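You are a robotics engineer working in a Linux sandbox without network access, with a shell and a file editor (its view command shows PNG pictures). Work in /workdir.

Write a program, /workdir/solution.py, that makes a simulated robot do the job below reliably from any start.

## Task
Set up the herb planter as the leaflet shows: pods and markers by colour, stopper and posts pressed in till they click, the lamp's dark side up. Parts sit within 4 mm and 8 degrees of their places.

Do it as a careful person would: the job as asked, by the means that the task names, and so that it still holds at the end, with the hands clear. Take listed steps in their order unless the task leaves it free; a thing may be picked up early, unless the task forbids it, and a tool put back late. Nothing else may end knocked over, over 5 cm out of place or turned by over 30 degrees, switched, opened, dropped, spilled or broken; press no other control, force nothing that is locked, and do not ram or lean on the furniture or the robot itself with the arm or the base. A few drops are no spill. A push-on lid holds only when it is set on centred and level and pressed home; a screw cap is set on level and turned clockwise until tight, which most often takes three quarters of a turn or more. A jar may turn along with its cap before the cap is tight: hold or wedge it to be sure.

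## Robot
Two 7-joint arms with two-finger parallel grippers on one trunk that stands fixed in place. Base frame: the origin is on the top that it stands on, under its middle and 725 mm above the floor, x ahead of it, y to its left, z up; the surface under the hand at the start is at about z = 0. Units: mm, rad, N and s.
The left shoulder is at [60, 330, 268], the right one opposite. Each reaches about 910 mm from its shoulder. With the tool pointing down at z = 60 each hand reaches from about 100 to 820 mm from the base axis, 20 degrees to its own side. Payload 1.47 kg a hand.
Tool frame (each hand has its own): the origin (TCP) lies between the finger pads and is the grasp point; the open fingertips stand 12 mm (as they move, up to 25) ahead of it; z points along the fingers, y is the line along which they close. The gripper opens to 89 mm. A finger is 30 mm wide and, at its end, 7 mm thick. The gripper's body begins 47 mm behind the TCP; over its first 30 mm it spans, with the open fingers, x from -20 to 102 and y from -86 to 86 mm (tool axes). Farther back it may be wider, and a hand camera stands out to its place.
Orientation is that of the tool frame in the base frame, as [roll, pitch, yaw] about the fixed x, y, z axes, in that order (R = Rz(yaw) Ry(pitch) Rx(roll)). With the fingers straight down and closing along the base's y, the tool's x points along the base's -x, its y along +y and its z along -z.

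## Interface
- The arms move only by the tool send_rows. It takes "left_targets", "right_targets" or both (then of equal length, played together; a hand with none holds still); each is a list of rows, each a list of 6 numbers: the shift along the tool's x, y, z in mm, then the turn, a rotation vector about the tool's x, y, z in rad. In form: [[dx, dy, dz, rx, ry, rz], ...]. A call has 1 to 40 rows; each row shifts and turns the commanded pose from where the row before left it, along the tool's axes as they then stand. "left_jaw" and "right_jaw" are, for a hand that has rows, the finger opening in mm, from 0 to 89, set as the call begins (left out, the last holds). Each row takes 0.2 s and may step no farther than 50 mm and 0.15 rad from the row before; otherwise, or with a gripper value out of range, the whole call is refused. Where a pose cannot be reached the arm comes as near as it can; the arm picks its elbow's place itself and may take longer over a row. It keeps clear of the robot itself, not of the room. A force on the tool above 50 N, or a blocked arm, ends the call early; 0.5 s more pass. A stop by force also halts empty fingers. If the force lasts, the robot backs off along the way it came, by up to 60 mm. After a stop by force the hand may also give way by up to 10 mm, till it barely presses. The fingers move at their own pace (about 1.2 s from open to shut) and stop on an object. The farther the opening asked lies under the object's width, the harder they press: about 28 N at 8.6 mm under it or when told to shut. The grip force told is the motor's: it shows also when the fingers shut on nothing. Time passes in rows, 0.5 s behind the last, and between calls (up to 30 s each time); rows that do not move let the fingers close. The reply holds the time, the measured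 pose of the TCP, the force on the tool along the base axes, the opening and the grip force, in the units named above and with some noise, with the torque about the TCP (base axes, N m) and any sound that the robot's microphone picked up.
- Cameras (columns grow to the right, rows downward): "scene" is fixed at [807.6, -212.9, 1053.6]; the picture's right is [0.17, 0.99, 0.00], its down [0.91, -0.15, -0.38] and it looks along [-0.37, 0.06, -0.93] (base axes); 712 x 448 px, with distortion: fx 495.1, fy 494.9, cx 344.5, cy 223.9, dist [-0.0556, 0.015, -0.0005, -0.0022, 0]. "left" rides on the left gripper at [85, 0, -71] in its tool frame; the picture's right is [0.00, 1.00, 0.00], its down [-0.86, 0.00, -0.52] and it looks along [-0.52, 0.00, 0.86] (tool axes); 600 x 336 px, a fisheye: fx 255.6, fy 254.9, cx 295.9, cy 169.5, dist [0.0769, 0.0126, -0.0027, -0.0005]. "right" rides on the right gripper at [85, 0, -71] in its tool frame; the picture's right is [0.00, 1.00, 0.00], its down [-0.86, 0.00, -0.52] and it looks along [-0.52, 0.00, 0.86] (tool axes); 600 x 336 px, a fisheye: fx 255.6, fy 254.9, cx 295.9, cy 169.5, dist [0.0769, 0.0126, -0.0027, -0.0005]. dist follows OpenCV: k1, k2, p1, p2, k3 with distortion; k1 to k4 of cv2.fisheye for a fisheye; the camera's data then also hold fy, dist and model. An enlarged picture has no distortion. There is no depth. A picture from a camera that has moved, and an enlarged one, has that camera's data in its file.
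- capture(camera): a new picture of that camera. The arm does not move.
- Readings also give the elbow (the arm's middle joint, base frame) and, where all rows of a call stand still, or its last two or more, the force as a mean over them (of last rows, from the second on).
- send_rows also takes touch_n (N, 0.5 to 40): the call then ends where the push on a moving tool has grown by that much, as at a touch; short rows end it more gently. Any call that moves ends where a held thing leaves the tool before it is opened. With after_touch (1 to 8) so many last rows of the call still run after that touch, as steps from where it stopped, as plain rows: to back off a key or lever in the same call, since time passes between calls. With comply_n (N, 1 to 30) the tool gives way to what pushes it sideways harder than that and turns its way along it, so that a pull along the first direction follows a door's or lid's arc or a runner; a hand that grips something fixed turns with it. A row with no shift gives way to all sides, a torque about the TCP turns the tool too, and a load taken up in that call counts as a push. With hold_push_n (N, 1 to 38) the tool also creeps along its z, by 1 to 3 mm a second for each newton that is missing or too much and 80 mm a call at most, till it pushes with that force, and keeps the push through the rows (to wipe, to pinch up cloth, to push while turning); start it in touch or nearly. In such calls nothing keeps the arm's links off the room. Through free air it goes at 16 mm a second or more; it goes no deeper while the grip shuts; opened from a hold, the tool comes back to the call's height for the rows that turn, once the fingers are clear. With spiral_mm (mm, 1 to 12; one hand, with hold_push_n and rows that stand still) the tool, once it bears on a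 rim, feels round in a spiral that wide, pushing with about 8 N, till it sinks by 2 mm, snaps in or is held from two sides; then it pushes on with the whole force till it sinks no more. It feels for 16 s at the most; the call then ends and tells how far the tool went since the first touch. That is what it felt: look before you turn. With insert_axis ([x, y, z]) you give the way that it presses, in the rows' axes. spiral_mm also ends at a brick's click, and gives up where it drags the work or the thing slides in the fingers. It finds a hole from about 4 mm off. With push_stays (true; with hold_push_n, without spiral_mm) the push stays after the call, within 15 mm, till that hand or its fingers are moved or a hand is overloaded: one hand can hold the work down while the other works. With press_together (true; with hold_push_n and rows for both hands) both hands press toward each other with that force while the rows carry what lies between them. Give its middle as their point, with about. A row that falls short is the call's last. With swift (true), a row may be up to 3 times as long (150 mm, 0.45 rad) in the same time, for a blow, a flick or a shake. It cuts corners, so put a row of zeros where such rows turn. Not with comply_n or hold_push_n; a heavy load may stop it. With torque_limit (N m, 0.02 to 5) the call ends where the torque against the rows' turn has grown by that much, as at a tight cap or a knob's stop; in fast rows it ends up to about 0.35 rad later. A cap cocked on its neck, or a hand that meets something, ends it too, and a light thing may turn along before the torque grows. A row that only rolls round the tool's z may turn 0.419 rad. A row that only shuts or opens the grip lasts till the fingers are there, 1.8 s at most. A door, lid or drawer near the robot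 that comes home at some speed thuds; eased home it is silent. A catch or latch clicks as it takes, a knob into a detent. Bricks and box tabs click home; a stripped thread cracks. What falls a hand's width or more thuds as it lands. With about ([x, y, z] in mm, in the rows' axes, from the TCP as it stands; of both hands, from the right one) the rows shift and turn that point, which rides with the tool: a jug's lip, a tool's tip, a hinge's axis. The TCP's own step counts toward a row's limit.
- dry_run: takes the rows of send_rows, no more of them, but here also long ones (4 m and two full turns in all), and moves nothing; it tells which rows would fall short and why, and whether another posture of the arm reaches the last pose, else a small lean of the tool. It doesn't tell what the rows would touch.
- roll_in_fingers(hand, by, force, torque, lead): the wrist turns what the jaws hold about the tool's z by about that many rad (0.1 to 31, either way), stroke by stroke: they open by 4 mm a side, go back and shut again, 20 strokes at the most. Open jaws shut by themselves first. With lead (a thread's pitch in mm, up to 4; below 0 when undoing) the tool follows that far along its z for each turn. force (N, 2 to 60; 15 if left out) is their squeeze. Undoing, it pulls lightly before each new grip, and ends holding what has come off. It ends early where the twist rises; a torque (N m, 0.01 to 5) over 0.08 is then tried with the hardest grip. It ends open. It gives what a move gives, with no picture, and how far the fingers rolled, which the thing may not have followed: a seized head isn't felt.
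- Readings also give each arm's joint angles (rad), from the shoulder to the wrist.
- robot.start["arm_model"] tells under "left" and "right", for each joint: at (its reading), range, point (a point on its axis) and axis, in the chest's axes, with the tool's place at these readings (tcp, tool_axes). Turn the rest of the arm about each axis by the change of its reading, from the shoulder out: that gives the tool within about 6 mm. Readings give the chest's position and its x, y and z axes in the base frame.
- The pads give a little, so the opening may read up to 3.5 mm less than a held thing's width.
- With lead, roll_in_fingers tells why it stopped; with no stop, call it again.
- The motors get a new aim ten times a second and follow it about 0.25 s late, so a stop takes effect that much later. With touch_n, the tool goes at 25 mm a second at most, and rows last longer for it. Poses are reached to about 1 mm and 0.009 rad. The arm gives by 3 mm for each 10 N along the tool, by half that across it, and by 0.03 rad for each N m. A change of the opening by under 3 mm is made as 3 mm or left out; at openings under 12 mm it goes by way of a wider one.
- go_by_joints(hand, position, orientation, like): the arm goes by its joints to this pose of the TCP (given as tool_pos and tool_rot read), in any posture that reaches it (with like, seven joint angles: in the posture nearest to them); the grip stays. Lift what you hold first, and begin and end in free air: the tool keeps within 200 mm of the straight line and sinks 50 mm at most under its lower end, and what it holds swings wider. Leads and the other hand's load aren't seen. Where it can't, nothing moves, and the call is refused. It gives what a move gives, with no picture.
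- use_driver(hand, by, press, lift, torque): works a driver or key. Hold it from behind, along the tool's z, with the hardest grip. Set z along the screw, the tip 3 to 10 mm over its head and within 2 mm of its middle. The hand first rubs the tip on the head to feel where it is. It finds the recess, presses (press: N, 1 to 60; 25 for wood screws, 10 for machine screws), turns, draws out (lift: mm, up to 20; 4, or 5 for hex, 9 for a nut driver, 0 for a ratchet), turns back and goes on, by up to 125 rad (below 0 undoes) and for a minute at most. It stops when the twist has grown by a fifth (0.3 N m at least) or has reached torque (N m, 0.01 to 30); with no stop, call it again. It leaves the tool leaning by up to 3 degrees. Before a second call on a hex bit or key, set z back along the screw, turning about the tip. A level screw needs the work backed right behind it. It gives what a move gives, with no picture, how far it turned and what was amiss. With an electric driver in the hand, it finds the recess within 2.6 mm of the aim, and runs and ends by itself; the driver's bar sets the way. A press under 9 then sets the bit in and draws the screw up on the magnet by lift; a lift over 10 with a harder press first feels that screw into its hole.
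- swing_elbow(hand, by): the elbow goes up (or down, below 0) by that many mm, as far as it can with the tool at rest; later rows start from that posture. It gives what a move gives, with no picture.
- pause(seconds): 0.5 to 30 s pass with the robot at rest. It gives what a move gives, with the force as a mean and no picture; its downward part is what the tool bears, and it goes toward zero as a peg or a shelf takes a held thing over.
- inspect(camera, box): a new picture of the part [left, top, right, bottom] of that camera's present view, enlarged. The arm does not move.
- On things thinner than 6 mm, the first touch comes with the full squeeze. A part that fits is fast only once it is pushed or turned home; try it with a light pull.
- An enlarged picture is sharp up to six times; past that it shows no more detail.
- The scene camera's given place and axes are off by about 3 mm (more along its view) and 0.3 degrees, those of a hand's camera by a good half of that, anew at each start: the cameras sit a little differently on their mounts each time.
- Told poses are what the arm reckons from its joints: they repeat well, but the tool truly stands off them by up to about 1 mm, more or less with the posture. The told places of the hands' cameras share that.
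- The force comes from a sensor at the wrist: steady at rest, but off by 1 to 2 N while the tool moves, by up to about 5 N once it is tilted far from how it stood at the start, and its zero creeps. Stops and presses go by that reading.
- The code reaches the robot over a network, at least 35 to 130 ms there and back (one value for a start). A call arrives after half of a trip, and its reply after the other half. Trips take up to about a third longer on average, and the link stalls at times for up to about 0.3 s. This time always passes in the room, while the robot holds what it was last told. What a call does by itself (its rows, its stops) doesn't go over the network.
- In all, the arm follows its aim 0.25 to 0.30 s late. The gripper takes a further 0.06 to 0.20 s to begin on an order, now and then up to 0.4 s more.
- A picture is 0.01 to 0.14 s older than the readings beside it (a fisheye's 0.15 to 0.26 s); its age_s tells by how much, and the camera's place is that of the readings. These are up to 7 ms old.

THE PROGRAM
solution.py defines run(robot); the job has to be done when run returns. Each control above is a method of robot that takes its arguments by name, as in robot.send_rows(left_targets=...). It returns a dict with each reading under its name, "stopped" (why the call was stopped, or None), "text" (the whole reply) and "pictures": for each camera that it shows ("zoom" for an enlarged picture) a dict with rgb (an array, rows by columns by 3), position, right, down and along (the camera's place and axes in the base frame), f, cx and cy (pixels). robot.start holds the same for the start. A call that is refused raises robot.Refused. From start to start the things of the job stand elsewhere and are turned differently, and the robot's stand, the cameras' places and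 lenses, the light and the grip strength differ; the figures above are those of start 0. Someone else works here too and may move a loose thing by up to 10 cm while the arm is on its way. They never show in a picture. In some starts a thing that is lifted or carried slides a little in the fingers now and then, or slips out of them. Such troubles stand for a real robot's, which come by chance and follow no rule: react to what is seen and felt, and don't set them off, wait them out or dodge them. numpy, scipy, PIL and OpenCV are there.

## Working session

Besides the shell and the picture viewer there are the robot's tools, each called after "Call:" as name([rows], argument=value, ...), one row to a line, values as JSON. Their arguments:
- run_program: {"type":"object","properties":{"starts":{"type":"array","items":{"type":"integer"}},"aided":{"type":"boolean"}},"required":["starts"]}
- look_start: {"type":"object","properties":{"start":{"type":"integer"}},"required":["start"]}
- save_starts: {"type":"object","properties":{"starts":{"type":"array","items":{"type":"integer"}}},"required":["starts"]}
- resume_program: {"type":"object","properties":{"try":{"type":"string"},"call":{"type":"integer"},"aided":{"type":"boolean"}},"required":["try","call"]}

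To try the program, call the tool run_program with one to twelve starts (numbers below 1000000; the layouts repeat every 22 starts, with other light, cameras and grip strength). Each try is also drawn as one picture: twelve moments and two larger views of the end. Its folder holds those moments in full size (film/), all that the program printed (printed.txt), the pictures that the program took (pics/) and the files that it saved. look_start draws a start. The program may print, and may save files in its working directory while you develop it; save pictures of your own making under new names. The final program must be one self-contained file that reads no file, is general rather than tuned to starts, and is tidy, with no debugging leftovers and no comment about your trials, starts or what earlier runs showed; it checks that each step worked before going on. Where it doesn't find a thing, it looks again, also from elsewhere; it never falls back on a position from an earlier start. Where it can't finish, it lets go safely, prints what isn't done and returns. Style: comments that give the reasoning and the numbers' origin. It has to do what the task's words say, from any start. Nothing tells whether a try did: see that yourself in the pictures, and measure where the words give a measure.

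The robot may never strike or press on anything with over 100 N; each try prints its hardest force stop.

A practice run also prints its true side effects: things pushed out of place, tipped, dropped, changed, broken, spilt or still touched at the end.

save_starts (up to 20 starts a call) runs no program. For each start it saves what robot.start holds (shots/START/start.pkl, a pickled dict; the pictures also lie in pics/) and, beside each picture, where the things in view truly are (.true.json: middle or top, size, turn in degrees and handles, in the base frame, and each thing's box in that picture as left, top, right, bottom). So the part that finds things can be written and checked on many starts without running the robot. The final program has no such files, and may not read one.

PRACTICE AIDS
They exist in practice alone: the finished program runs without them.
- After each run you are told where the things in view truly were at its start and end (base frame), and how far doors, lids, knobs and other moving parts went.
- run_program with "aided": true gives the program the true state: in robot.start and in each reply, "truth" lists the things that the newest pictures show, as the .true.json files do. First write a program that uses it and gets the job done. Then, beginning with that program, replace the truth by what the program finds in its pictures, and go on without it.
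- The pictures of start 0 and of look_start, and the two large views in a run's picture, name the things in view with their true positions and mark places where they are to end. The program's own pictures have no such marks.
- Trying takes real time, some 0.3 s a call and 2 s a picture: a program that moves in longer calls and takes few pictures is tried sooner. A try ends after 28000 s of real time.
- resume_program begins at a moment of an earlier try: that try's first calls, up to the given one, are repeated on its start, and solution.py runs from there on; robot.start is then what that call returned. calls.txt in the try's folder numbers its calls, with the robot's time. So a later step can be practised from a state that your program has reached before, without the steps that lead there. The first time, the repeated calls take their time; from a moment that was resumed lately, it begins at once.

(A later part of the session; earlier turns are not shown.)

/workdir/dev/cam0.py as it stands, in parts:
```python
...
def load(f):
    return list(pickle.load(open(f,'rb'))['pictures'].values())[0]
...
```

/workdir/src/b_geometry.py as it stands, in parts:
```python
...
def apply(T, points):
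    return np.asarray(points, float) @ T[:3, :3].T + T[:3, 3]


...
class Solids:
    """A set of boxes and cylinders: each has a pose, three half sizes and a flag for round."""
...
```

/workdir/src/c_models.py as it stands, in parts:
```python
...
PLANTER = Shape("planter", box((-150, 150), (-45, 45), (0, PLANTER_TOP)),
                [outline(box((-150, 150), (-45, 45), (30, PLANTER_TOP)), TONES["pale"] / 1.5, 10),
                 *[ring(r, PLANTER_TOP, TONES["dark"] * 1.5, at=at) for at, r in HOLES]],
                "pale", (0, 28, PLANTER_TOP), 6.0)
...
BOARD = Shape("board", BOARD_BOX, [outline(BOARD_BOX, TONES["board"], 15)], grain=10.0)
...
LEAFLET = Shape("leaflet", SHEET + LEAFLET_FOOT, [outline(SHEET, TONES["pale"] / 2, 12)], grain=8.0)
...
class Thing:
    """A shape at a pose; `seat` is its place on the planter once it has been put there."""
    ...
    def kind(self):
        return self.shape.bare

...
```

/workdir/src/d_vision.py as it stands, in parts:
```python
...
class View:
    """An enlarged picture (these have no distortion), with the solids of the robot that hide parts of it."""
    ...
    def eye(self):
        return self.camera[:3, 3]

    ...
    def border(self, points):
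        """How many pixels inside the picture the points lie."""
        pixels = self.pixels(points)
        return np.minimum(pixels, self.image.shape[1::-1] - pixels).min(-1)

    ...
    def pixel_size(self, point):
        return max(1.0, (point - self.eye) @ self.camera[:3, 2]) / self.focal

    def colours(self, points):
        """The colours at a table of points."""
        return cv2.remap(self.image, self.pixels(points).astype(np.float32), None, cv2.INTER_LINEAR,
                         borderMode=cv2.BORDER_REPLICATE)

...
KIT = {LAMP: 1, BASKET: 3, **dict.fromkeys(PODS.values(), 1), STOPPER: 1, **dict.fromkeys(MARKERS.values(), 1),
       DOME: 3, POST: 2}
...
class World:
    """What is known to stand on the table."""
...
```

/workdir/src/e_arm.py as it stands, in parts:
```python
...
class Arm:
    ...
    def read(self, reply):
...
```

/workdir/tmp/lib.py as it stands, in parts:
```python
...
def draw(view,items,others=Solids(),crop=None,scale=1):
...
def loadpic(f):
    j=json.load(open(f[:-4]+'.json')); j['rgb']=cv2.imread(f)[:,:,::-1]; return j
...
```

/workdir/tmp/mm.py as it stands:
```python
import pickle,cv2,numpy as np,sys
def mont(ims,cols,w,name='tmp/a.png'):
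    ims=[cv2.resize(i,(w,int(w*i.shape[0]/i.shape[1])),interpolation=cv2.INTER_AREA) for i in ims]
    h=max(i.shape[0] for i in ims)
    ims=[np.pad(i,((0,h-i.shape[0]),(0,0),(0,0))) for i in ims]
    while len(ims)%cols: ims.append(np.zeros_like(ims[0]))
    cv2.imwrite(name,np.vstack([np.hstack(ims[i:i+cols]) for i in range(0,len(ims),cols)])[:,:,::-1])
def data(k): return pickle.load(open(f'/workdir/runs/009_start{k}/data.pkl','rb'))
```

```bash
cd /workdir && ls runs/010_start10 | head -20; cut -c1-220 runs/010_start10/log.txt; echo; cut -c1-220 runs/010_start7/log.txt | tail -20
```

```text
calls.log
calls.txt
film
film.png
log.txt
looks.pkl
pics
printed.txt
solution.py
3 8s elbow [ 0.12 -0.34 -0.6 1.88 -0.18 1.55 -0.14] [-0.62 -0.27 0. 1.89 0. 1.53 -0.32]
15 32s calib left [ 1.75 -0.56 -4.15] [-0.05 0.01] [ 0.08 -0.09] [0.01 0.04] T[ 1. 1.5 -0. ] tilt 0/0 dyaw -0.5
25 50s calib right [ 1.83 0.81 -1.57] [0.06 0. ] [-0.23 0.19] [ 0.02 -0.1 ] T[ 0.6 0.5 -0. ] tilt 0/0 dyaw -0.6
27 56s elbow [ 0.17 -0.35 -0.63 1.87 -0.2 1.55 -0.14] [-0.62 -0.27 -0. 1.89 -0. 1.53 -0.32]
37 56s survey dome e4 tilt 9/0; post [397. 216. 79.] t0.0 [0.21 1.16 9.61]
37 56s ===== basket
37 56s plan right 0.86 [ 487.23 -321.35 59.44] [-0. -0. -1.] 62 direct
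40 73s measure basket s0.87/110 moved [ 0.53 -0.14 -0. ] T[-0.2 0.5 -0. ] tilt 0/0
46 80s grip 42.80 28.30 [-0.3 0. 0.1]
50 85s load s0.69/95 [-0.17 -0.02 0.41] [-0. 0.01 0. ] T[-0.6 -0.8 0.1] tilt 1/0
51 85s planter s0.82/199 [ 0.25 -0.21 -0.2 ] T[ 0.9 0.3 -0.2] tilt 0/0 dyaw -0.6
54 90s down 8.34 7.64 False [ 0. 0.1 -0.1] T[-0.4 0. 0.5] tilt 0/1
59 94s planter s0.87/224 [0.09 0.09 0.26] T[1. 0.4 0.1] tilt 0/0 dyaw -0.6
59 94s check s0.90/71 [-0.43 -0.24 -2.91] T[-0. 0.1 2.2] tilt 0/0
59 94s ===== basket
59 94s plan right 0.59 [ 333.96 -372.38 47.44] [ 0. 0. -1.] 62 direct
62 98s measure basket s0.84/110 moved [ 0.88 -0.42 -0. ] T[-0.2 0.2 -0. ] tilt 0/0
68 106s grip 43.90 27.70 [0. 0.1 0.4]
72 113s load s0.62/104 [-0.15 -0.1 0.07] [-0. 0.01 -0. ] T[-1. 0.2 0. ] tilt 1/0
73 113s planter s0.90/202 [-0.2 0.05 0.05] T[0.8 0.4 0.1] tilt 0/0 dyaw -0.6
78 119s down 8.40 8.68 False [-0.2 0. -0.1] T[-0.4 -0.3 -0.2] tilt 0/1
83 123s planter s0.86/210 [0.11 0.01 0.04] T[0.9 0.4 0.1] tilt 0/0 dyaw -0.6
83 123s check s0.88/72 [ 1.11 0.75 -1.95] T[ 0.9 -0.9 2.2] tilt 0/0
83 123s ===== basket
83 123s plan right 0.80 [ 625.72 -124.01 59.44] [-0. -0. -1.] 62 direct
86 127s measure basket s0.83/110 moved [ 0.14 -0.01 -0. ] T[-0.1 -0. -0. ] tilt 0/0
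92 136s grip 43.90 28.20 [-0.5 0. -0.1]
96 142s load s0.71/97 [-0.16 0.04 0.18] [-0. 0.01 -0. ] T[-0.3 -0.4 -0.5] tilt 1/0
97 142s planter s0.94/121 [-0.09 0.02 0.25] T[0.8 0.5 0.4] tilt 0/0 dyaw -0.6
101 147s down 8.54 7.76 False [-0.3 0. -0.1] T[-0.4 -0.5 0.1] tilt 0/0
106 150s planter s0.95/132 [-0.28 0.08 -0.05] T[0.5 0.5 0.3] tilt 0/0 dyaw -0.6
106 150s check s0.89/70 [ 0.47 0.17 -3.63] T[-0.6 -0.8 2.4] tilt 0/0
106 150s ===== green pod
106 150s plan right 0.61 [ 458.74 -220.67 66.26] [-0. -0. -1.] 54 direct
109 154s measure green pod s0.85/84 moved [ 0.4 -0.12 -0. ] T[-0.9 0.2 -0. ] tilt 0/0
113 160s grip 34.50 25.80 [-0.7 -0.2 0.6]
117 166s load s0.76/67 [-1.32 -0.2 0.91] [ 0. -0.01 0. ] T[-1.5 -0.5 -0.7] tilt 0/0
118 166s planter s0.89/117 [ 0.61 -0.13 0.16] T[1.1 0.4 0.5] tilt 0/0 dyaw -0.6
122 172s down 13.76 13.67 False [-0.4 -0.1 -0.1] T[-0. -0.1 0.2] tilt 0/0
127 176s planter s0.90/144 [-0.31 0.07 -0.12] T[0.8 0.5 0.4] tilt 0/0 dyaw -0.6
127 176s check s0.87/34 [-1.05 -0.21 -1.18] T[-1.2 2.2 1.4] tilt 0/0
127 176s ===== purple pod
127 176s plan left 1.01 [484.47 201.02 66.26] [-0. 0. -1.] 54 direct
131 184s measure purple pod s0.75/84 moved [-0.79 0.99 -0. ] T[-0.3 1. -0. ] tilt 0/0
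137 192s grip 34.10 26.30 [-0.5 0.1 0.4]
141 197s load s0.68/67 [-1.11 0.18 1. ] [-0. -0.01 -0. ] T[-1.7 1. -0.8] tilt 0/0
142 197s planter s0.91/143 [ 0.89 0.96 -0.18] T[1.7 1.4 0.2] tilt 0/0 dyaw -0.5
147 204s down 13.56 12.77 False [-0.1 -0.1 0.2] T[-0.2 1.8 -0. ] tilt 0/0
152 208s planter s0.91/171 [-0.45 0.2 0.02] T[1.3 1.6 0.2] tilt 0/0 dyaw -0.5
152 208s check s0.85/32 [ 0.35 -0.19 -1.53] T[-0.8 0.3 1.3] tilt 0/0
152 208s ===== red pod
152 208s plan right 1.21 [ 562.56 -197.41 66.26] [-0. -0. -1.] 54 direct
156 217s measure red pod s0.85/81 moved [ 0.07 -0.08 -0. ] T[-0.4 -0.5 -0. ] tilt 0/0
162 224s grip 34.50 24.80 [-0.6 0.1 0. ]
166 230s load s0.77/68 [-1.13 0.11 0.92] [-0. -0. -0.] T[-0.8 -1.9 -0.7] tilt 0/0
167 230s planter s0.98/94 [-0.78 -1.28 0.13] T[0.5 0.3 0.4] tilt 0/0 dyaw -0.7
170 235s down 13.29 13.77 False [-0.6 0.2 -0.3] T[-0.4 -0.6 0.1] tilt 0/0
175 239s planter s0.97/135 [-0.24 0.1 -0.23] T[0.2 0.4 0.1] tilt 0/0 dyaw -0.7
175 239s check s0.88/34 [ 0.11 -0.08 -1.82] T[-0.8 -0.9 1.1] tilt 0/0
175 239s ===== dome
175 239s plan left 0.63 [612.54 217.57 48.31] [-0. -0. -1.] 70 direct
179 249s measure dome s0.77/141 moved [-1.56 1.18 -0. ] T[-0. 0.8 -0.5] tilt 0/0
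182 255s grip 51.60 27.70 [-0.1 0.2 1.2]
186 260s load s0.60/138 [-0.53 0.07 0.22] [ 0. -0. -0.] T[ 0. 0.9 -0.5] tilt 0/0
187 260s planter s0.95/92 [1.29 1.04 0.38] T[1.5 1.5 0.5] tilt 0/0 dyaw -0.6
192 266s down 0.00 10.92 True [-0.4 0.3 1.5] T[0.8 0.4 0. ] tilt 1/1
197 269s planter s0.92/130 [ 0.2 -0.24 0.07] T[1.7 1.2 0.6] tilt 0/0 dyaw -0.5
197 269s check s0.44/95 [-1.53 0.76 -4.05] T[0.7 3. 0.2] tilt 0/0
197 269s ===== dome
197 269s plan left 0.27 [654.9 304.96 44.6 ] [ 0.16 -0.03 -0.99] 70 direct
203 278s measure dome s0.67/282 moved [0.16 1.02 3.47] T[-0.1 1.5 -0.5] tilt 0/0
203 278s plan left 0.26 [657.87 305.53 48.3 ] [-0. 0. -1.] 70 direct
206 284s measure dome s0.67/423 moved [-0.03 0.05 -0. ] T[-0.2 1.6 -0.5] tilt 0/0
211 292s grip 51.60 27.50 [-0.2 0.1 0.9]
215 297s load s0.59/137 [-0.24 -0.02 0.27] [-0. -0. 0.] T[ 1. 0.6 -0.1] tilt 1/1
216 297s planter s0.90/120 [-0.32 0.25 -0.36] T[1.4 1.5 0.2] tilt 0/0 dyaw -0.5
221 303s down 0.00 -0.16 False [-0.2 1. 4.3] T[ 0.6 0.6 -0.4] tilt 0/0
226 308s planter s0.90/125 [-0.2 -0.17 0.33] T[1.2 1.3 0.5] tilt 0/0 dyaw -0.6
226 308s check s0.44/93 [ 0.37 0.37 -2.45] T[ 0.1 -0. 0.1] tilt 0/0
226 308s ===== dome
226 308s plan left 0.34 [650.94 78. 48.31] [ 0. -0. -1.] 70 direct
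229 312s measure dome s0.66/141 moved [-1.52 0.54 -0. ] T[ 0.4 0.5 -0.5] tilt 0/0
235 320s grip 49.70 27.00 [0. 0.3 0.8]
239 325s load s0.45/131 [-0.16 0.15 0.45] [-0. 0. 0.] T[-0.1 0.4 -0.7] tilt 1/1
240 325s planter s0.99/53 [-0.55 -0.09 -0.07] T[0.7 1.2 0.5] tilt 0/0 dyaw -0.5
244 330s down 0.00 10.53 True [-0.4 0. 0.5] T[ 0.7 1. -0.4] tilt 0/1
249 334s planter s0.98/102 [0.16 0.19 0.03] T[0.8 1.4 0.5] tilt 0/0 dyaw -0.5
249 334s check s0.43/94 [ 0.5 -0.49 -1.46] T[-0.4 0. 0.1] tilt 0/0
249 334s ===== green marker
249 334s plan left 0.30 [410.01 315.86 98.67] [-0. -0. -1.] 24 direct
252 338s measure green marker s0.54/77 moved [-1.56 0.85 0. ] T[-0.5 0.7 0. ] tilt 0/0 dyaw 2.0
258 346s grip 6.00 27.40 [ 0.6 -0.1 0.5]
262 352s load s0.59/70 [-0.25 -0.22 -0.06] [ 0. -0. 0.] T[0.5 1.7 0.3] tilt 0/1 dyaw 0.3
263 352s planter s0.98/78 [ 0.26 0.14 -0.25] T[1.1 1.6 0.2] tilt 0/0 dyaw -0.6
268 360s down 0.00 -2.45 False [-0.2 0.4 1.5] T[ 0.7 0.6 -0.3] tilt 0/0 dyaw 0.3
273 364s planter s0.93/110 [ 0.23 -0.17 0.05] T[1.3 1.4 0.3] tilt 0/0 dyaw -0.6
273 364s check s0.53/52 [-0.48 -1.03 -0.82] T[0.2 2.2 2.2] tilt 0/0 dyaw 0.4
273 364s ===== purple marker
273 364s plan left 0.34 [533.95 312.51 98.67] [-0. -0. -1.] 24 direct
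276 368s measure purple marker s0.55/75 moved [-0.97 0.78 0. ] T[-0. 0.3 0. ] tilt 0/0 dyaw -3.3
281 375s grip 6.00 27.00 [ 0.2 -0.1 0.6]
285 381s load s0.58/69 [-0.42 -0.08 0. ] [ 0. -0.01 0. ] T[ 0.1 0.4 -0.3] tilt 0/0 dyaw 0.4
286 381s planter s0.98/39 [-0.57 -0.2 0.11] T[0.7 1.2 0.4] tilt 0/0 dyaw -0.6
291 388s down 0.00 -2.15 False [ 0. -0.2 1.5] T[0.8 0.3 0.2] tilt 0/0 dyaw 0.3
296 392s planter s0.97/56 [-0.02 0.07 0.16] T[0.7 1.3 0.6] tilt 0/0 dyaw -0.6
296 392s check s0.44/50 [-0.62 -1.17 -2.4 ] T[-0.4 2.1 2.5] tilt 0/3 dyaw 0.4
296 392s ===== red marker
296 392s plan left 0.32 [472.02 314.15 98.67] [-0. -0. -1.] 24 direct
299 395s measure red marker s0.59/76 moved [-1.38 0.68 0. ] T[-0.4 0.8 0. ] tilt 0/0 dyaw 1.8
303 401s grip 6.00 26.90 [ 0.2 -0.1 0.7]
307 406s load s0.63/69 [-0.23 -0.19 -0.07] [ 0. -0. 0.] T[0.4 1. 0.6] tilt 0/0 dyaw 0.2
308 406s planter s0.99/53 [-0.35 -0.08 -0.08] T[0.4 1.2 0.5] tilt 0/0 dyaw -0.6
311 411s down 0.00 -2.68 False [-0.1 -0.5 1.4] T[ 0.3 0.8 -0.2] tilt 0/0 dyaw -0.3
316 415s planter s1.00/41 [-0.03 0.11 -0.09] T[0.3 1.3 0.4] tilt 0/0 dyaw -0.6
316 415s check s0.55/52 [-0.3 -0.28 0.19] T[0.1 0. 2.4] tilt 0/0 dyaw -0.6
316 415s ===== stopper
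316 415s plan left 0.96 [438.02 264.79 48.67] [ 0. -0. -1.] 48 direct
319 418s measure stopper s0.74/40 moved [-1.43 0.41 0. ] T[-0.4 0.2 0. ] tilt 0/0
325 426s grip 29.60 27.80 [ 0.5 -0.3 1. ]
329 432s load s0.34/34 [ 0.11 -0.03 -0.19] [ 0. -0.01 0. ] T[ 1.6 0.2 -0.8] tilt 0/0
330 432s planter s0.93/74 [ 1.84 -0.47 0.26] T[2.2 0.8 0.7] tilt 0/0 dyaw -0.5
335 438s down 0.00 2.17 True [-0.1 0.1 1.3] T[ 0.5 0.2 -0.1] tilt 0/0
336 441s >> heard: snap
336 441s press -3.64 [-12.2 11.6 35.4] T[ 3.2 -1.6 -4.9] tilt 0/0
341 445s planter s0.94/53 [ 0. -0.45 0.19] T[2.2 0.4 0.8] tilt 0/0 dyaw -0.5
341 445s check s0.68/34 [0.12 0.21 1.65] T[ 1.7 -0.2 -1. ] tilt 0/0
341 445s ===== post
341 445s plan left 0.25 [396.55 216.07 126.99] [-0. -0. -1.] 34 direct
344 450s measure post s0.66/93 moved [-0.73 0.27 -0. ] T[ 14.8 380.3 -0. ] tilt 0/0
348 456s grip 16.00 27.10 [ 0.3 -0.2 0.5]
352 462s load s0.78/53 [ 0.88 0.11 -0.26] [-0. 0.01 0. ] T[129.1 44.6 60.3] tilt 0/0
353 462s planter s0.88/65 [-0.38 0.4 0.26] T[1.8 0.8 1.1] tilt 0/0 dyaw -0.5
358 469s down 0.00 -1.92 True [-0.1 0.1 0.9] T[129.8 43.5 29.2] tilt 0/0
359 471s >> heard: snap
359 471s press -30.62 [-0.3 2.9 21. ] T[135.3 39.9 0.5] tilt 1/0
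364 476s planter s0.85/56 [-0.44 -0.04 0.02] T[1.4 0.7 1.1] tilt 0/0 dyaw -0.3
364 476s check s0.72/55 [ 0.38 0.22 -2.46] T[130.2 43.3 31.1] tilt 0/0
364 476s ===== post
364 476s plan left 0.11 [ 380.79 -163.22 126.99] [ 0. -0. -1.] 34 direct
367 479s measure post s0.64/92 moved [ 1.18 -0.06 -0. ] T[ 1. 0.7 -0. ] tilt 0/0
371 485s grip 16.00 28.30 [0.1 0. 0.5]
375 491s load s0.74/50 [ 0.74 -0.07 -0.53] [ 0. 0.01 -0. ] T[0. 2.1 0.5] tilt 1/2
376 491s planter s0.96/42 [-0.9 0.33 -0.09] T[0.5 1. 1. ] tilt 0/0 dyaw -0.3
381 497s down 0.00 29.00 True [-0.3 0.2 0.9] T[-0. 1.5 -0.1] tilt 0/2
382 508s >> the left tool went since the first touch: [-1.6, 3.5, -30.8]|stopped in row 2 (left hand): it sank and bears again, or is held from two sides; the commanded pose is now the measured one
382 508s spiral -1.89 [-0.4 -0.4 1.3] [ 1.75 1.78 -1.89]
383 510s >> heard: snap
383 510s press -13.67 [-13.7 0.3 36.3] T[ 2.3 -1.5 -10.8] tilt 1/0
388 515s planter s1.00/31 [-0.32 -0.06 0.06] T[0.1 1. 1.1] tilt 0/0 dyaw -0.3
388 515s check s0.93/53 [-0.01 -0.02 -2.65] T[0.1 0.5 3. ] tilt 0/0
388 515s ===== lamp
388 515s plan left 0.04 [415.57 15.75 72.26] [-0. 0. -1.] 54 direct
391 519s measure lamp s0.95/166 moved [0.41 1.23 0. ] T[-0. 2. -0.7] tilt 0/0 dyaw -0.5
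397 527s grip 36.00 27.70 [ 0.3 -0.2 0.8]
401 531s load s0.91/106 [-0.01 0.04 -0.62] [ 0. -0. -0.] T[0.3 1.9 0.2] tilt 1/1 dyaw -0.0
402 531s planter s0.75/9 [-0.04 0. -0. ] T[0.1 1. 1.1] tilt 0/0 dyaw -0.4
407 536s down 0.00 7.47 True [-0.1 1.4 0. ] T[ 0.3 1.7 -0.3] tilt 0/1 dyaw -0.3
412 540s planter s1.00/15 [-0.02 0.11 0.01] T[0.1 1.1 1.1] tilt 0/0 dyaw -0.5
412 540s check s0.88/161 [-0.41 -1.01 -2.25] T[-0.2 1.8 2.3] tilt 0/0 dyaw -0.5
413 544s END real 564.89 cpu 26.64

3 9s elbow [-0.19 -0.29 -0.36 1.88 -0.1 1.53 -0.23] [-0.62 -0.27 -0. 1.88 -0. 1.53 -0.32]
15 32s calib left [ 0.18 1.58 -4.25] [-0.07 -0.02] [ 0.21 -0.1 ] [-0.02 0.09] T[-0.2 0.8 -0. ] tilt 0/0 dyaw 0.2
25 50s calib right [ 1.17 0.77 -1.05] [0.03 0. ] [-0.11 0.08] [ 0.02 -0.06] T[-0.2 0.4 -0.1] tilt 0/0 dyaw 0.3
27 56s elbow [ 0.2 -0.36 -0.65 1.88 -0.21 1.56 -0.12] [-0.62 -0.27 -0. 1.89 -0. 1.53 -0.32]
37 56s survey post [387. 167. 79.] t0.0 [-2.04 1.35 -5.66]
37 56s ===== basket
37 56s plan right 0.86 [ 427.22 -434.18 47.44] [ 0. 0. -1.] 62 direct
40 76s measure basket s0.85/110 moved [ 0.18 -0.23 -0. ] T[ 0.4 0.6 -0. ] tilt 0/0
43 81s grip 31.90 0.00 [0. 0. 0.1]
45 83s CRASH Traceback (most recent call last): File "solution.py", line 1517, in run try: _run(SPY) ~~~~^^^^^ File "solution.py", line 1441, in run Job(robot).run() ~~~~~~~~~~~~~~^^ File "solution.py", line 1431, in run
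45 83s END real 74.05 cpu 19.35
```

View /workdir/runs/010_start10/film.png

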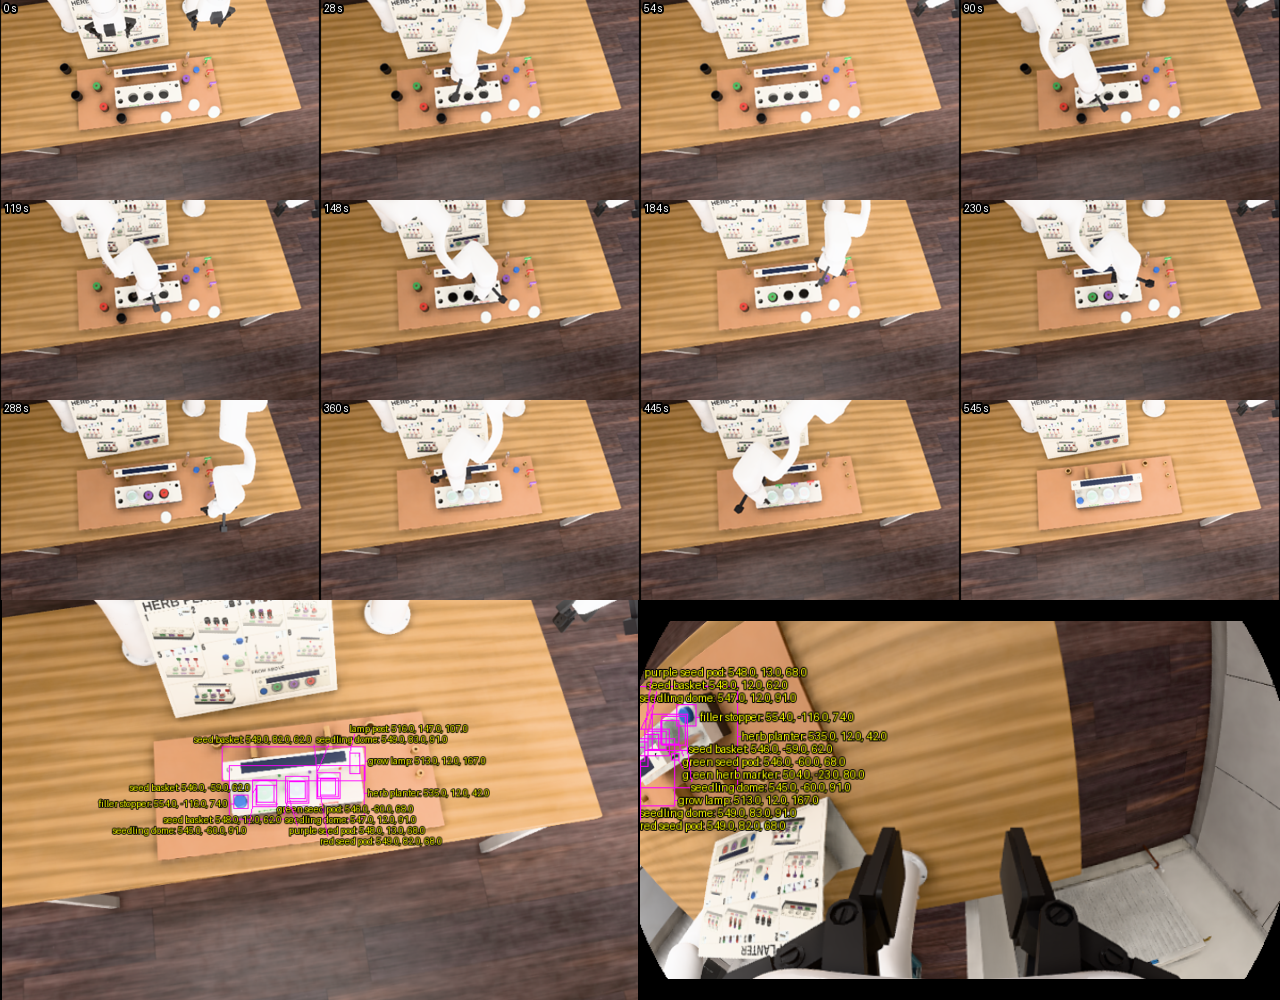

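```bash
cd /workdir && cat tmp/lib.py; cat runs/010_start10/printed.txt | head; ls runs/010_start10/pics | head -30; ls runs/010_start10/film; sed -n '334,337p;357,360p;381,384p' runs/010_start10/calls.log | cut -c1-400
```

```text
import sys,glob,pickle,time
sys.path.insert(0,'/workdir/tmp')
from mm import *
for _f in sorted(glob.glob('/workdir/src/[a-z]_*.py')): exec(compile(open(_f).read(),_f,'exec'),globals())
np.set_printoptions(precision=2,suppress=True,linewidth=160)
def shape_of(n):
    w=n.split()
    if 'pod' in w: return PODS[w[0]]
    if 'marker' in w: return MARKERS[w[0]]
    return dict(planter=PLANTER,basket=BASKET,dome=DOME,lamp=LAMP,stopper=STOPPER,post=POST)[w[-1]]
def true_pose(t): return pose(list(t['centre'][:2])+[t['foot_top_z'][0] if 'foot_top_z' in t else 12],turn(np.radians(t.get('yaw',0))*Z))
def draw(view,items,others=Solids(),crop=None,scale=1):
    im=np.ascontiguousarray(view.image.clip(0,255).astype(np.uint8))
    im=cv2.resize(im,None,fx=scale,fy=scale,interpolation=cv2.INTER_CUBIC)
    for sh,T in items:
        p,a,o,c,n=view.offsets(sh,T,others,1.5)
        for uv,oo,cc in zip(view.pixels(p),o,c):
            g=cc*np.exp(-.5*(oo/1.5/n)**2)
            cv2.circle(im,tuple((((uv+.5)*scale-.5)*16).astype(int)),20,(0,255,255) if g>.5 else (255,0,255),-1,cv2.LINE_AA,4)
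    if crop is not None:
        u,v=(view.pixels(crop[0])*scale).astype(int); r=int(crop[1]/view.pixel_size(crop[0])*scale)
        im=cv2.getRectSubPix(im,(2*r,2*r),(float(u),float(v)))
    return im
sys.path.insert(0,'/workdir/dev'); import cam0
class FView(View):
    def __init__(s,p,*a): View.__init__(s,p,*a); s.p=dict(p)
    def pixels(s,P):
        s.p.update(position=s.eye,right=s.camera[:3,0],down=s.camera[:3,1],along=s.camera[:3,2]); return cam0.project(s.p,P)
def tune(make,params,cases,freedom,iters=4,reach=2.0):
    """cases: list of [views,pose,others]; joint fit of shape params"""
    names=list(params); p=np.array([params[n] for n in names],float)
    for it in range(iters):
        sh=make(**dict(zip(names,p))); dP=[]
        for i in range(len(p)):
            for e in (1e-4,-1e-4):
                q=p.copy(); q[i]+=e; s2=make(**dict(zip(names,q)))
                if s2.edges.shape==sh.edges.shape: break
            dP.append((s2.edges[:,0]-sh.edges[:,0])/e)
        dP=np.array(dP); H=np.eye(len(p))*.3; g=np.zeros(len(p)); sh_=[]
        for c in cases:
            f=Fit(sh,c[1],c[0],c[2],freedom,reach=3); c[1]=T=f.pose; sh_.append(f.share); A=[];b=[];w=[]
            for v in c[0]:
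                P,a,o,cl,n=v.offsets(sh,T,c[2],reach)
                if not len(P): continue
                idx=norm(apply(inverse(T),P)[:,None]-sh.edges[None,:,0],axis=2).argmin(1)
                A.append(np.c_[np.einsum('pnj,nj->np',dP[:,idx],a@T[:3,:3]),a,np.cross(P-apply(T,sh.middle),a)]);b.append(o);w.append(cl/n**2/(1+(o/1.2)**2)**2/4)
            if not A: continue
            A,b,w=map(np.concatenate,(A,b,w)); M=(A.T*w)@A; r=A.T@(w*b); m=len(p)
            K=M[:m,m:]@np.linalg.inv(M[m:,m:]+np.diag(1/np.array(freedom)**2)); H+=M[:m,:m]-K@M[m:,:m]; g+=r[:m]-K@r[m:]
        p+=np.linalg.solve(H,g)
    print(sh.name,len(cases),'share',np.round(np.percentile(sh_,[0,50,100]),2),' '.join(f'{n}={v:.2f}±{s:.2f}' for n,v,s in zip(names,p,np.sqrt(np.diag(np.linalg.inv(H))))))
    return sh
import json
def loadpic(f):
    j=json.load(open(f[:-4]+'.json')); j['rgb']=cv2.imread(f)[:,:,::-1]; return j
def undist(p):
    K=np.array([[p['f'],0,p['cx']],[0,p['fy'],p['cy']],[0,0,1]]); K2=K.copy(); K2[1,1]=p['f']
    q=dict(p); q['rgb']=cv2.undistort(np.ascontiguousarray(p['rgb']),K,np.array(p['dist']),None,K2); return q
def report(W,truth):
    out=[]; left=list(W.parts)
    for t in truth:
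        if t['name']=='herb planter': continue
        c=[p for p in left if p.kind is shape_of(t['name'])]
        p=min(c,key=lambda p:norm(p.middle-t['centre']),default=None)
        if p is None or norm(p.middle-t['centre'])>25: out.append(f"MISSED {t['name']} {t['centre']} tilt {t['tilt']}"); continue
        left.remove(p); e=norm(p.middle-t['centre'])
        if e>4 or abs(np.degrees(p.tilt)-t['tilt'])>5 or p.share<.65: out.append(f"{p.kind.name} e{e:.0f} tilt {np.degrees(p.tilt):.0f}/{t['tilt']} s{p.share:.2f}/{p.samples}")
    return '; '.join(out+[f"extra {p.kind.name} {apply(inverse(W.board.pose),p.middle).round()} t{p.tilt:.1f} s{p.share:.2f}/{p.samples}" for p in left])
def wire(im,view,solids,col=(0,0,255),scale=1):
    for T,h,r in zip(solids.poses,solids.half,solids.is_round):
        base=radial(around(24),1) if r else np.array([[1,1,0],[1,-1,0],[-1,-1,0],[-1,1,0]])
        lo,hi=[(view.pixels(apply(T,(base+z*Z)*h))*scale*16).clip(-1e6,1e6).astype(np.int32) for z in(-1,1)]
        cv2.polylines(im,[lo,hi]+([] if r else list(np.stack([lo,hi],1))),True,col,1,cv2.LINE_AA,4)
    return im
def why(P,a,T,op):
    pts=gripper(round(op))[1]
    if a.load: pts=np.vstack([pts,apply(a.load_pose,a.load.kind.points)])
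    S=P.obstacles(a)+P.ground(); print('  ',a.side,a.aim[:3,3],a.aim[:3,2],'->',T[:3,3],T[:3,2],a.joints,a.posture(T))
    for path in list(a.routes(T))[:9:2]:
        c=[S.clearance(apply(Q,pts)) for Q in path]; j=a.joints; m=99
        for i,Q in enumerate(path):
            j2=a.follow(j,Q)
            if j2 is None: break
            j=j2; m=min(m,S.only(norm(S.poses[:,:2,3]-a.shoulder[:2],axis=1)>1).clearance(a.links(j),150)-48)
        print('      top',round(max(Q[2,3] for Q in path)),'clr',round(min(c)),np.argmin(c),'ik',j2 is not None,i,len(path),j,'links',round(m))
000_left.json
000_left.png
000_right.json
000_right.png
000_scene.json
000_scene.png
008_zoom.json
008_zoom.png
012_zoom.json
012_zoom.png
016_zoom.json
016_zoom.png
019_zoom.json
019_zoom.png
025_zoom.json
025_zoom.png
028_zoom.json
028_zoom.png
032_zoom.json
032_zoom.png
036_zoom.json
036_zoom.png
037_zoom.json
037_zoom.png
038_zoom.json
038_zoom.png
039_zoom.json
039_zoom.png
040_zoom.json
040_zoom.png
00_0s.png
01_28s.png
02_54s.png
03_90s.png
04_119s.png
05_148s.png
06_184s.png
07_230s.png
08_288s.png
09_360s.png
10_445s.png
11_545s.png
334 436.3 send_rows {'left_targets': 1} 
335 438.1 send_rows {'touch_n': 7, 'left_targets': 5} stopped in row 5 (left hand): the force on the tool changed by as much as was asked; the commanded pose now lies on the row's line, as far along as the tool got
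336 440.8 send_rows {'hold_push_n': 37, 'insert_axis': [0.004999979166692708, -0.0015926330083668473, 0.9999862317694345], 'left_targets': 10} heard: snap
337 442.2 send_rows {'left_targets': 1, 'left_jaw': 40.0} 
357 465.8 send_rows {'left_targets': 1} 
358 468.7 send_rows {'touch_n': 7, 'left_targets': 10} stopped in row 10 (left hand): the force on the tool changed by as much as was asked; the commanded pose now lies on the row's line, as far along as the tool got
359 471.3 send_rows {'hold_push_n': 37, 'insert_axis': [-0.0, 0.0005926535550994539, 0.9999998243808664], 'left_targets': 10} heard: snap
360 472.8 send_rows {'left_targets': 1, 'left_jaw': 26.0} 
381 497.4 send_rows {'touch_n': 7, 'left_targets': 10} stopped in row 4 (left hand): the force on the tool changed by as much as was asked; the commanded pose now lies on the row's line, as far along as the tool got
382 507.8 send_rows {'hold_push_n': 8, 'insert_axis': [-0.002999995500002025, -0.00040734456588400575, 0.9999954170382006], 'spiral_mm': 4, 'left_targets': 2} the left tool went since the first touch: [-1.6, 3.5, -30.8]|stopped in row 2 (left hand): it sank and bears again, or is held from two sides; the commanded pose is now the measured one
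383 510.5 send_rows {'hold_push_n': 37, 'insert_axis': [-0.011999712002073587, -0.008591929196267053, 0.9998910869012453], 'left_targets': 10} heard: snap
384 511.9 send_rows {'left_targets': 1, 'left_jaw': 26.0} 
```

```bash
cd /workdir && cat tmp/mm.py; cat >> tmp/lib.py <<'EOF'
def looks(d):
    """yields the logged looks of a run folder, with Views rebuilt"""
    import os
    calls=[l.split() for l in open(d+'/calls.log')]
    ns=[int(c[0]) for c in calls if c[2]=='inspect']; fs=sorted(glob.glob(d+'/pics/*zoom.png'),key=lambda f:int(os.path.basename(f).split('_')[0]))
    pic=dict(zip(ns,fs)); f=open(d+'/looks.pkl','rb'); out=[]
    while True:
        try: out.append(Look(pickle.load(f),pic))
        except EOFError: return out
SH={s.name:s for s in [PLANTER,BOARD,LEAFLET,*KIT]}
def undump(t): return Thing(SH[t[0]].with_holder if t[1] else SH[t[0]],t[2])
class Look:
    def __init__(s,L,pic): s.L,s.pic,s.tag,s.n=L,pic,L['tag'],L['views'][0][0]; s.fits=[undump(t) for t in L['fits']]; s.truth=L['truth']
    def views(s):
        out=[]
        for n,cam,rs in s.L['views']:
            v=View(loadpic(s.pic[n]),np.eye(4),Solids(**rs)); v.camera=cam; out.append(v)
        return out
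    def world(s):
        t=[undump(x) for x in s.L['things']]; W=World(*t[:3],s.L['table']); W.parts=t[3:]; W.empty_holders=Solids(**s.L['holders']); return W
EOF
cat > tmp/u1.py <<'EOF'
exec(open('/workdir/tmp/lib.py').read())
L=looks('runs/010_start10'); W=L[0].world(); pic=L[0].pic
print(sorted(pic)[:22])
ims=[]
vs=[View(loadpic(pic[n]),np.eye(4),Solids()) for n in sorted(pic) if 27<n<=37]
for v in vs[:1]:
    g=np.stack(np.meshgrid(np.arange(-220,220,.7),np.arange(320,-10,-.7),[0]),-1)[:,:,0]
    ims.append(v.colours(apply(W.leaflet.pose,g)).astype(np.uint8))
m=[p for p in W.parts if 'red marker'==p.kind.name][0]
v=max(vs[1:],key=lambda v:v.border(m.middle)); print(v.pixel_size(m.middle),v.image.shape)
ims.append(cv2.resize(draw(v,[],crop=(m.middle,100),scale=2),(472,472)))
cv2.imwrite('tmp/o.png',np.hstack(ims)[:,:,::-1])
EOF
python3 tmp/u1.py
```

```text
import pickle,cv2,numpy as np,sys
def mont(ims,cols,w,name='tmp/a.png'):
    ims=[cv2.resize(i,(w,int(w*i.shape[0]/i.shape[1])),interpolation=cv2.INTER_AREA) for i in ims]
    h=max(i.shape[0] for i in ims)
    ims=[np.pad(i,((0,h-i.shape[0]),(0,0),(0,0))) for i in ims]
    while len(ims)%cols: ims.append(np.zeros_like(ims[0]))
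    cv2.imwrite(name,np.vstack([np.hstack(ims[i:i+cols]) for i in range(0,len(ims),cols)])[:,:,::-1])
def data(k): return pickle.load(open(f'/workdir/runs/009_start{k}/data.pkl','rb'))
[6, 9, 12, 15, 19, 22, 25, 28, 29, 30, 31, 32, 33, 34, 35, 36, 37, 40, 50, 51, 58, 59]
0.8748423407052607 (449, 712, 3)
```

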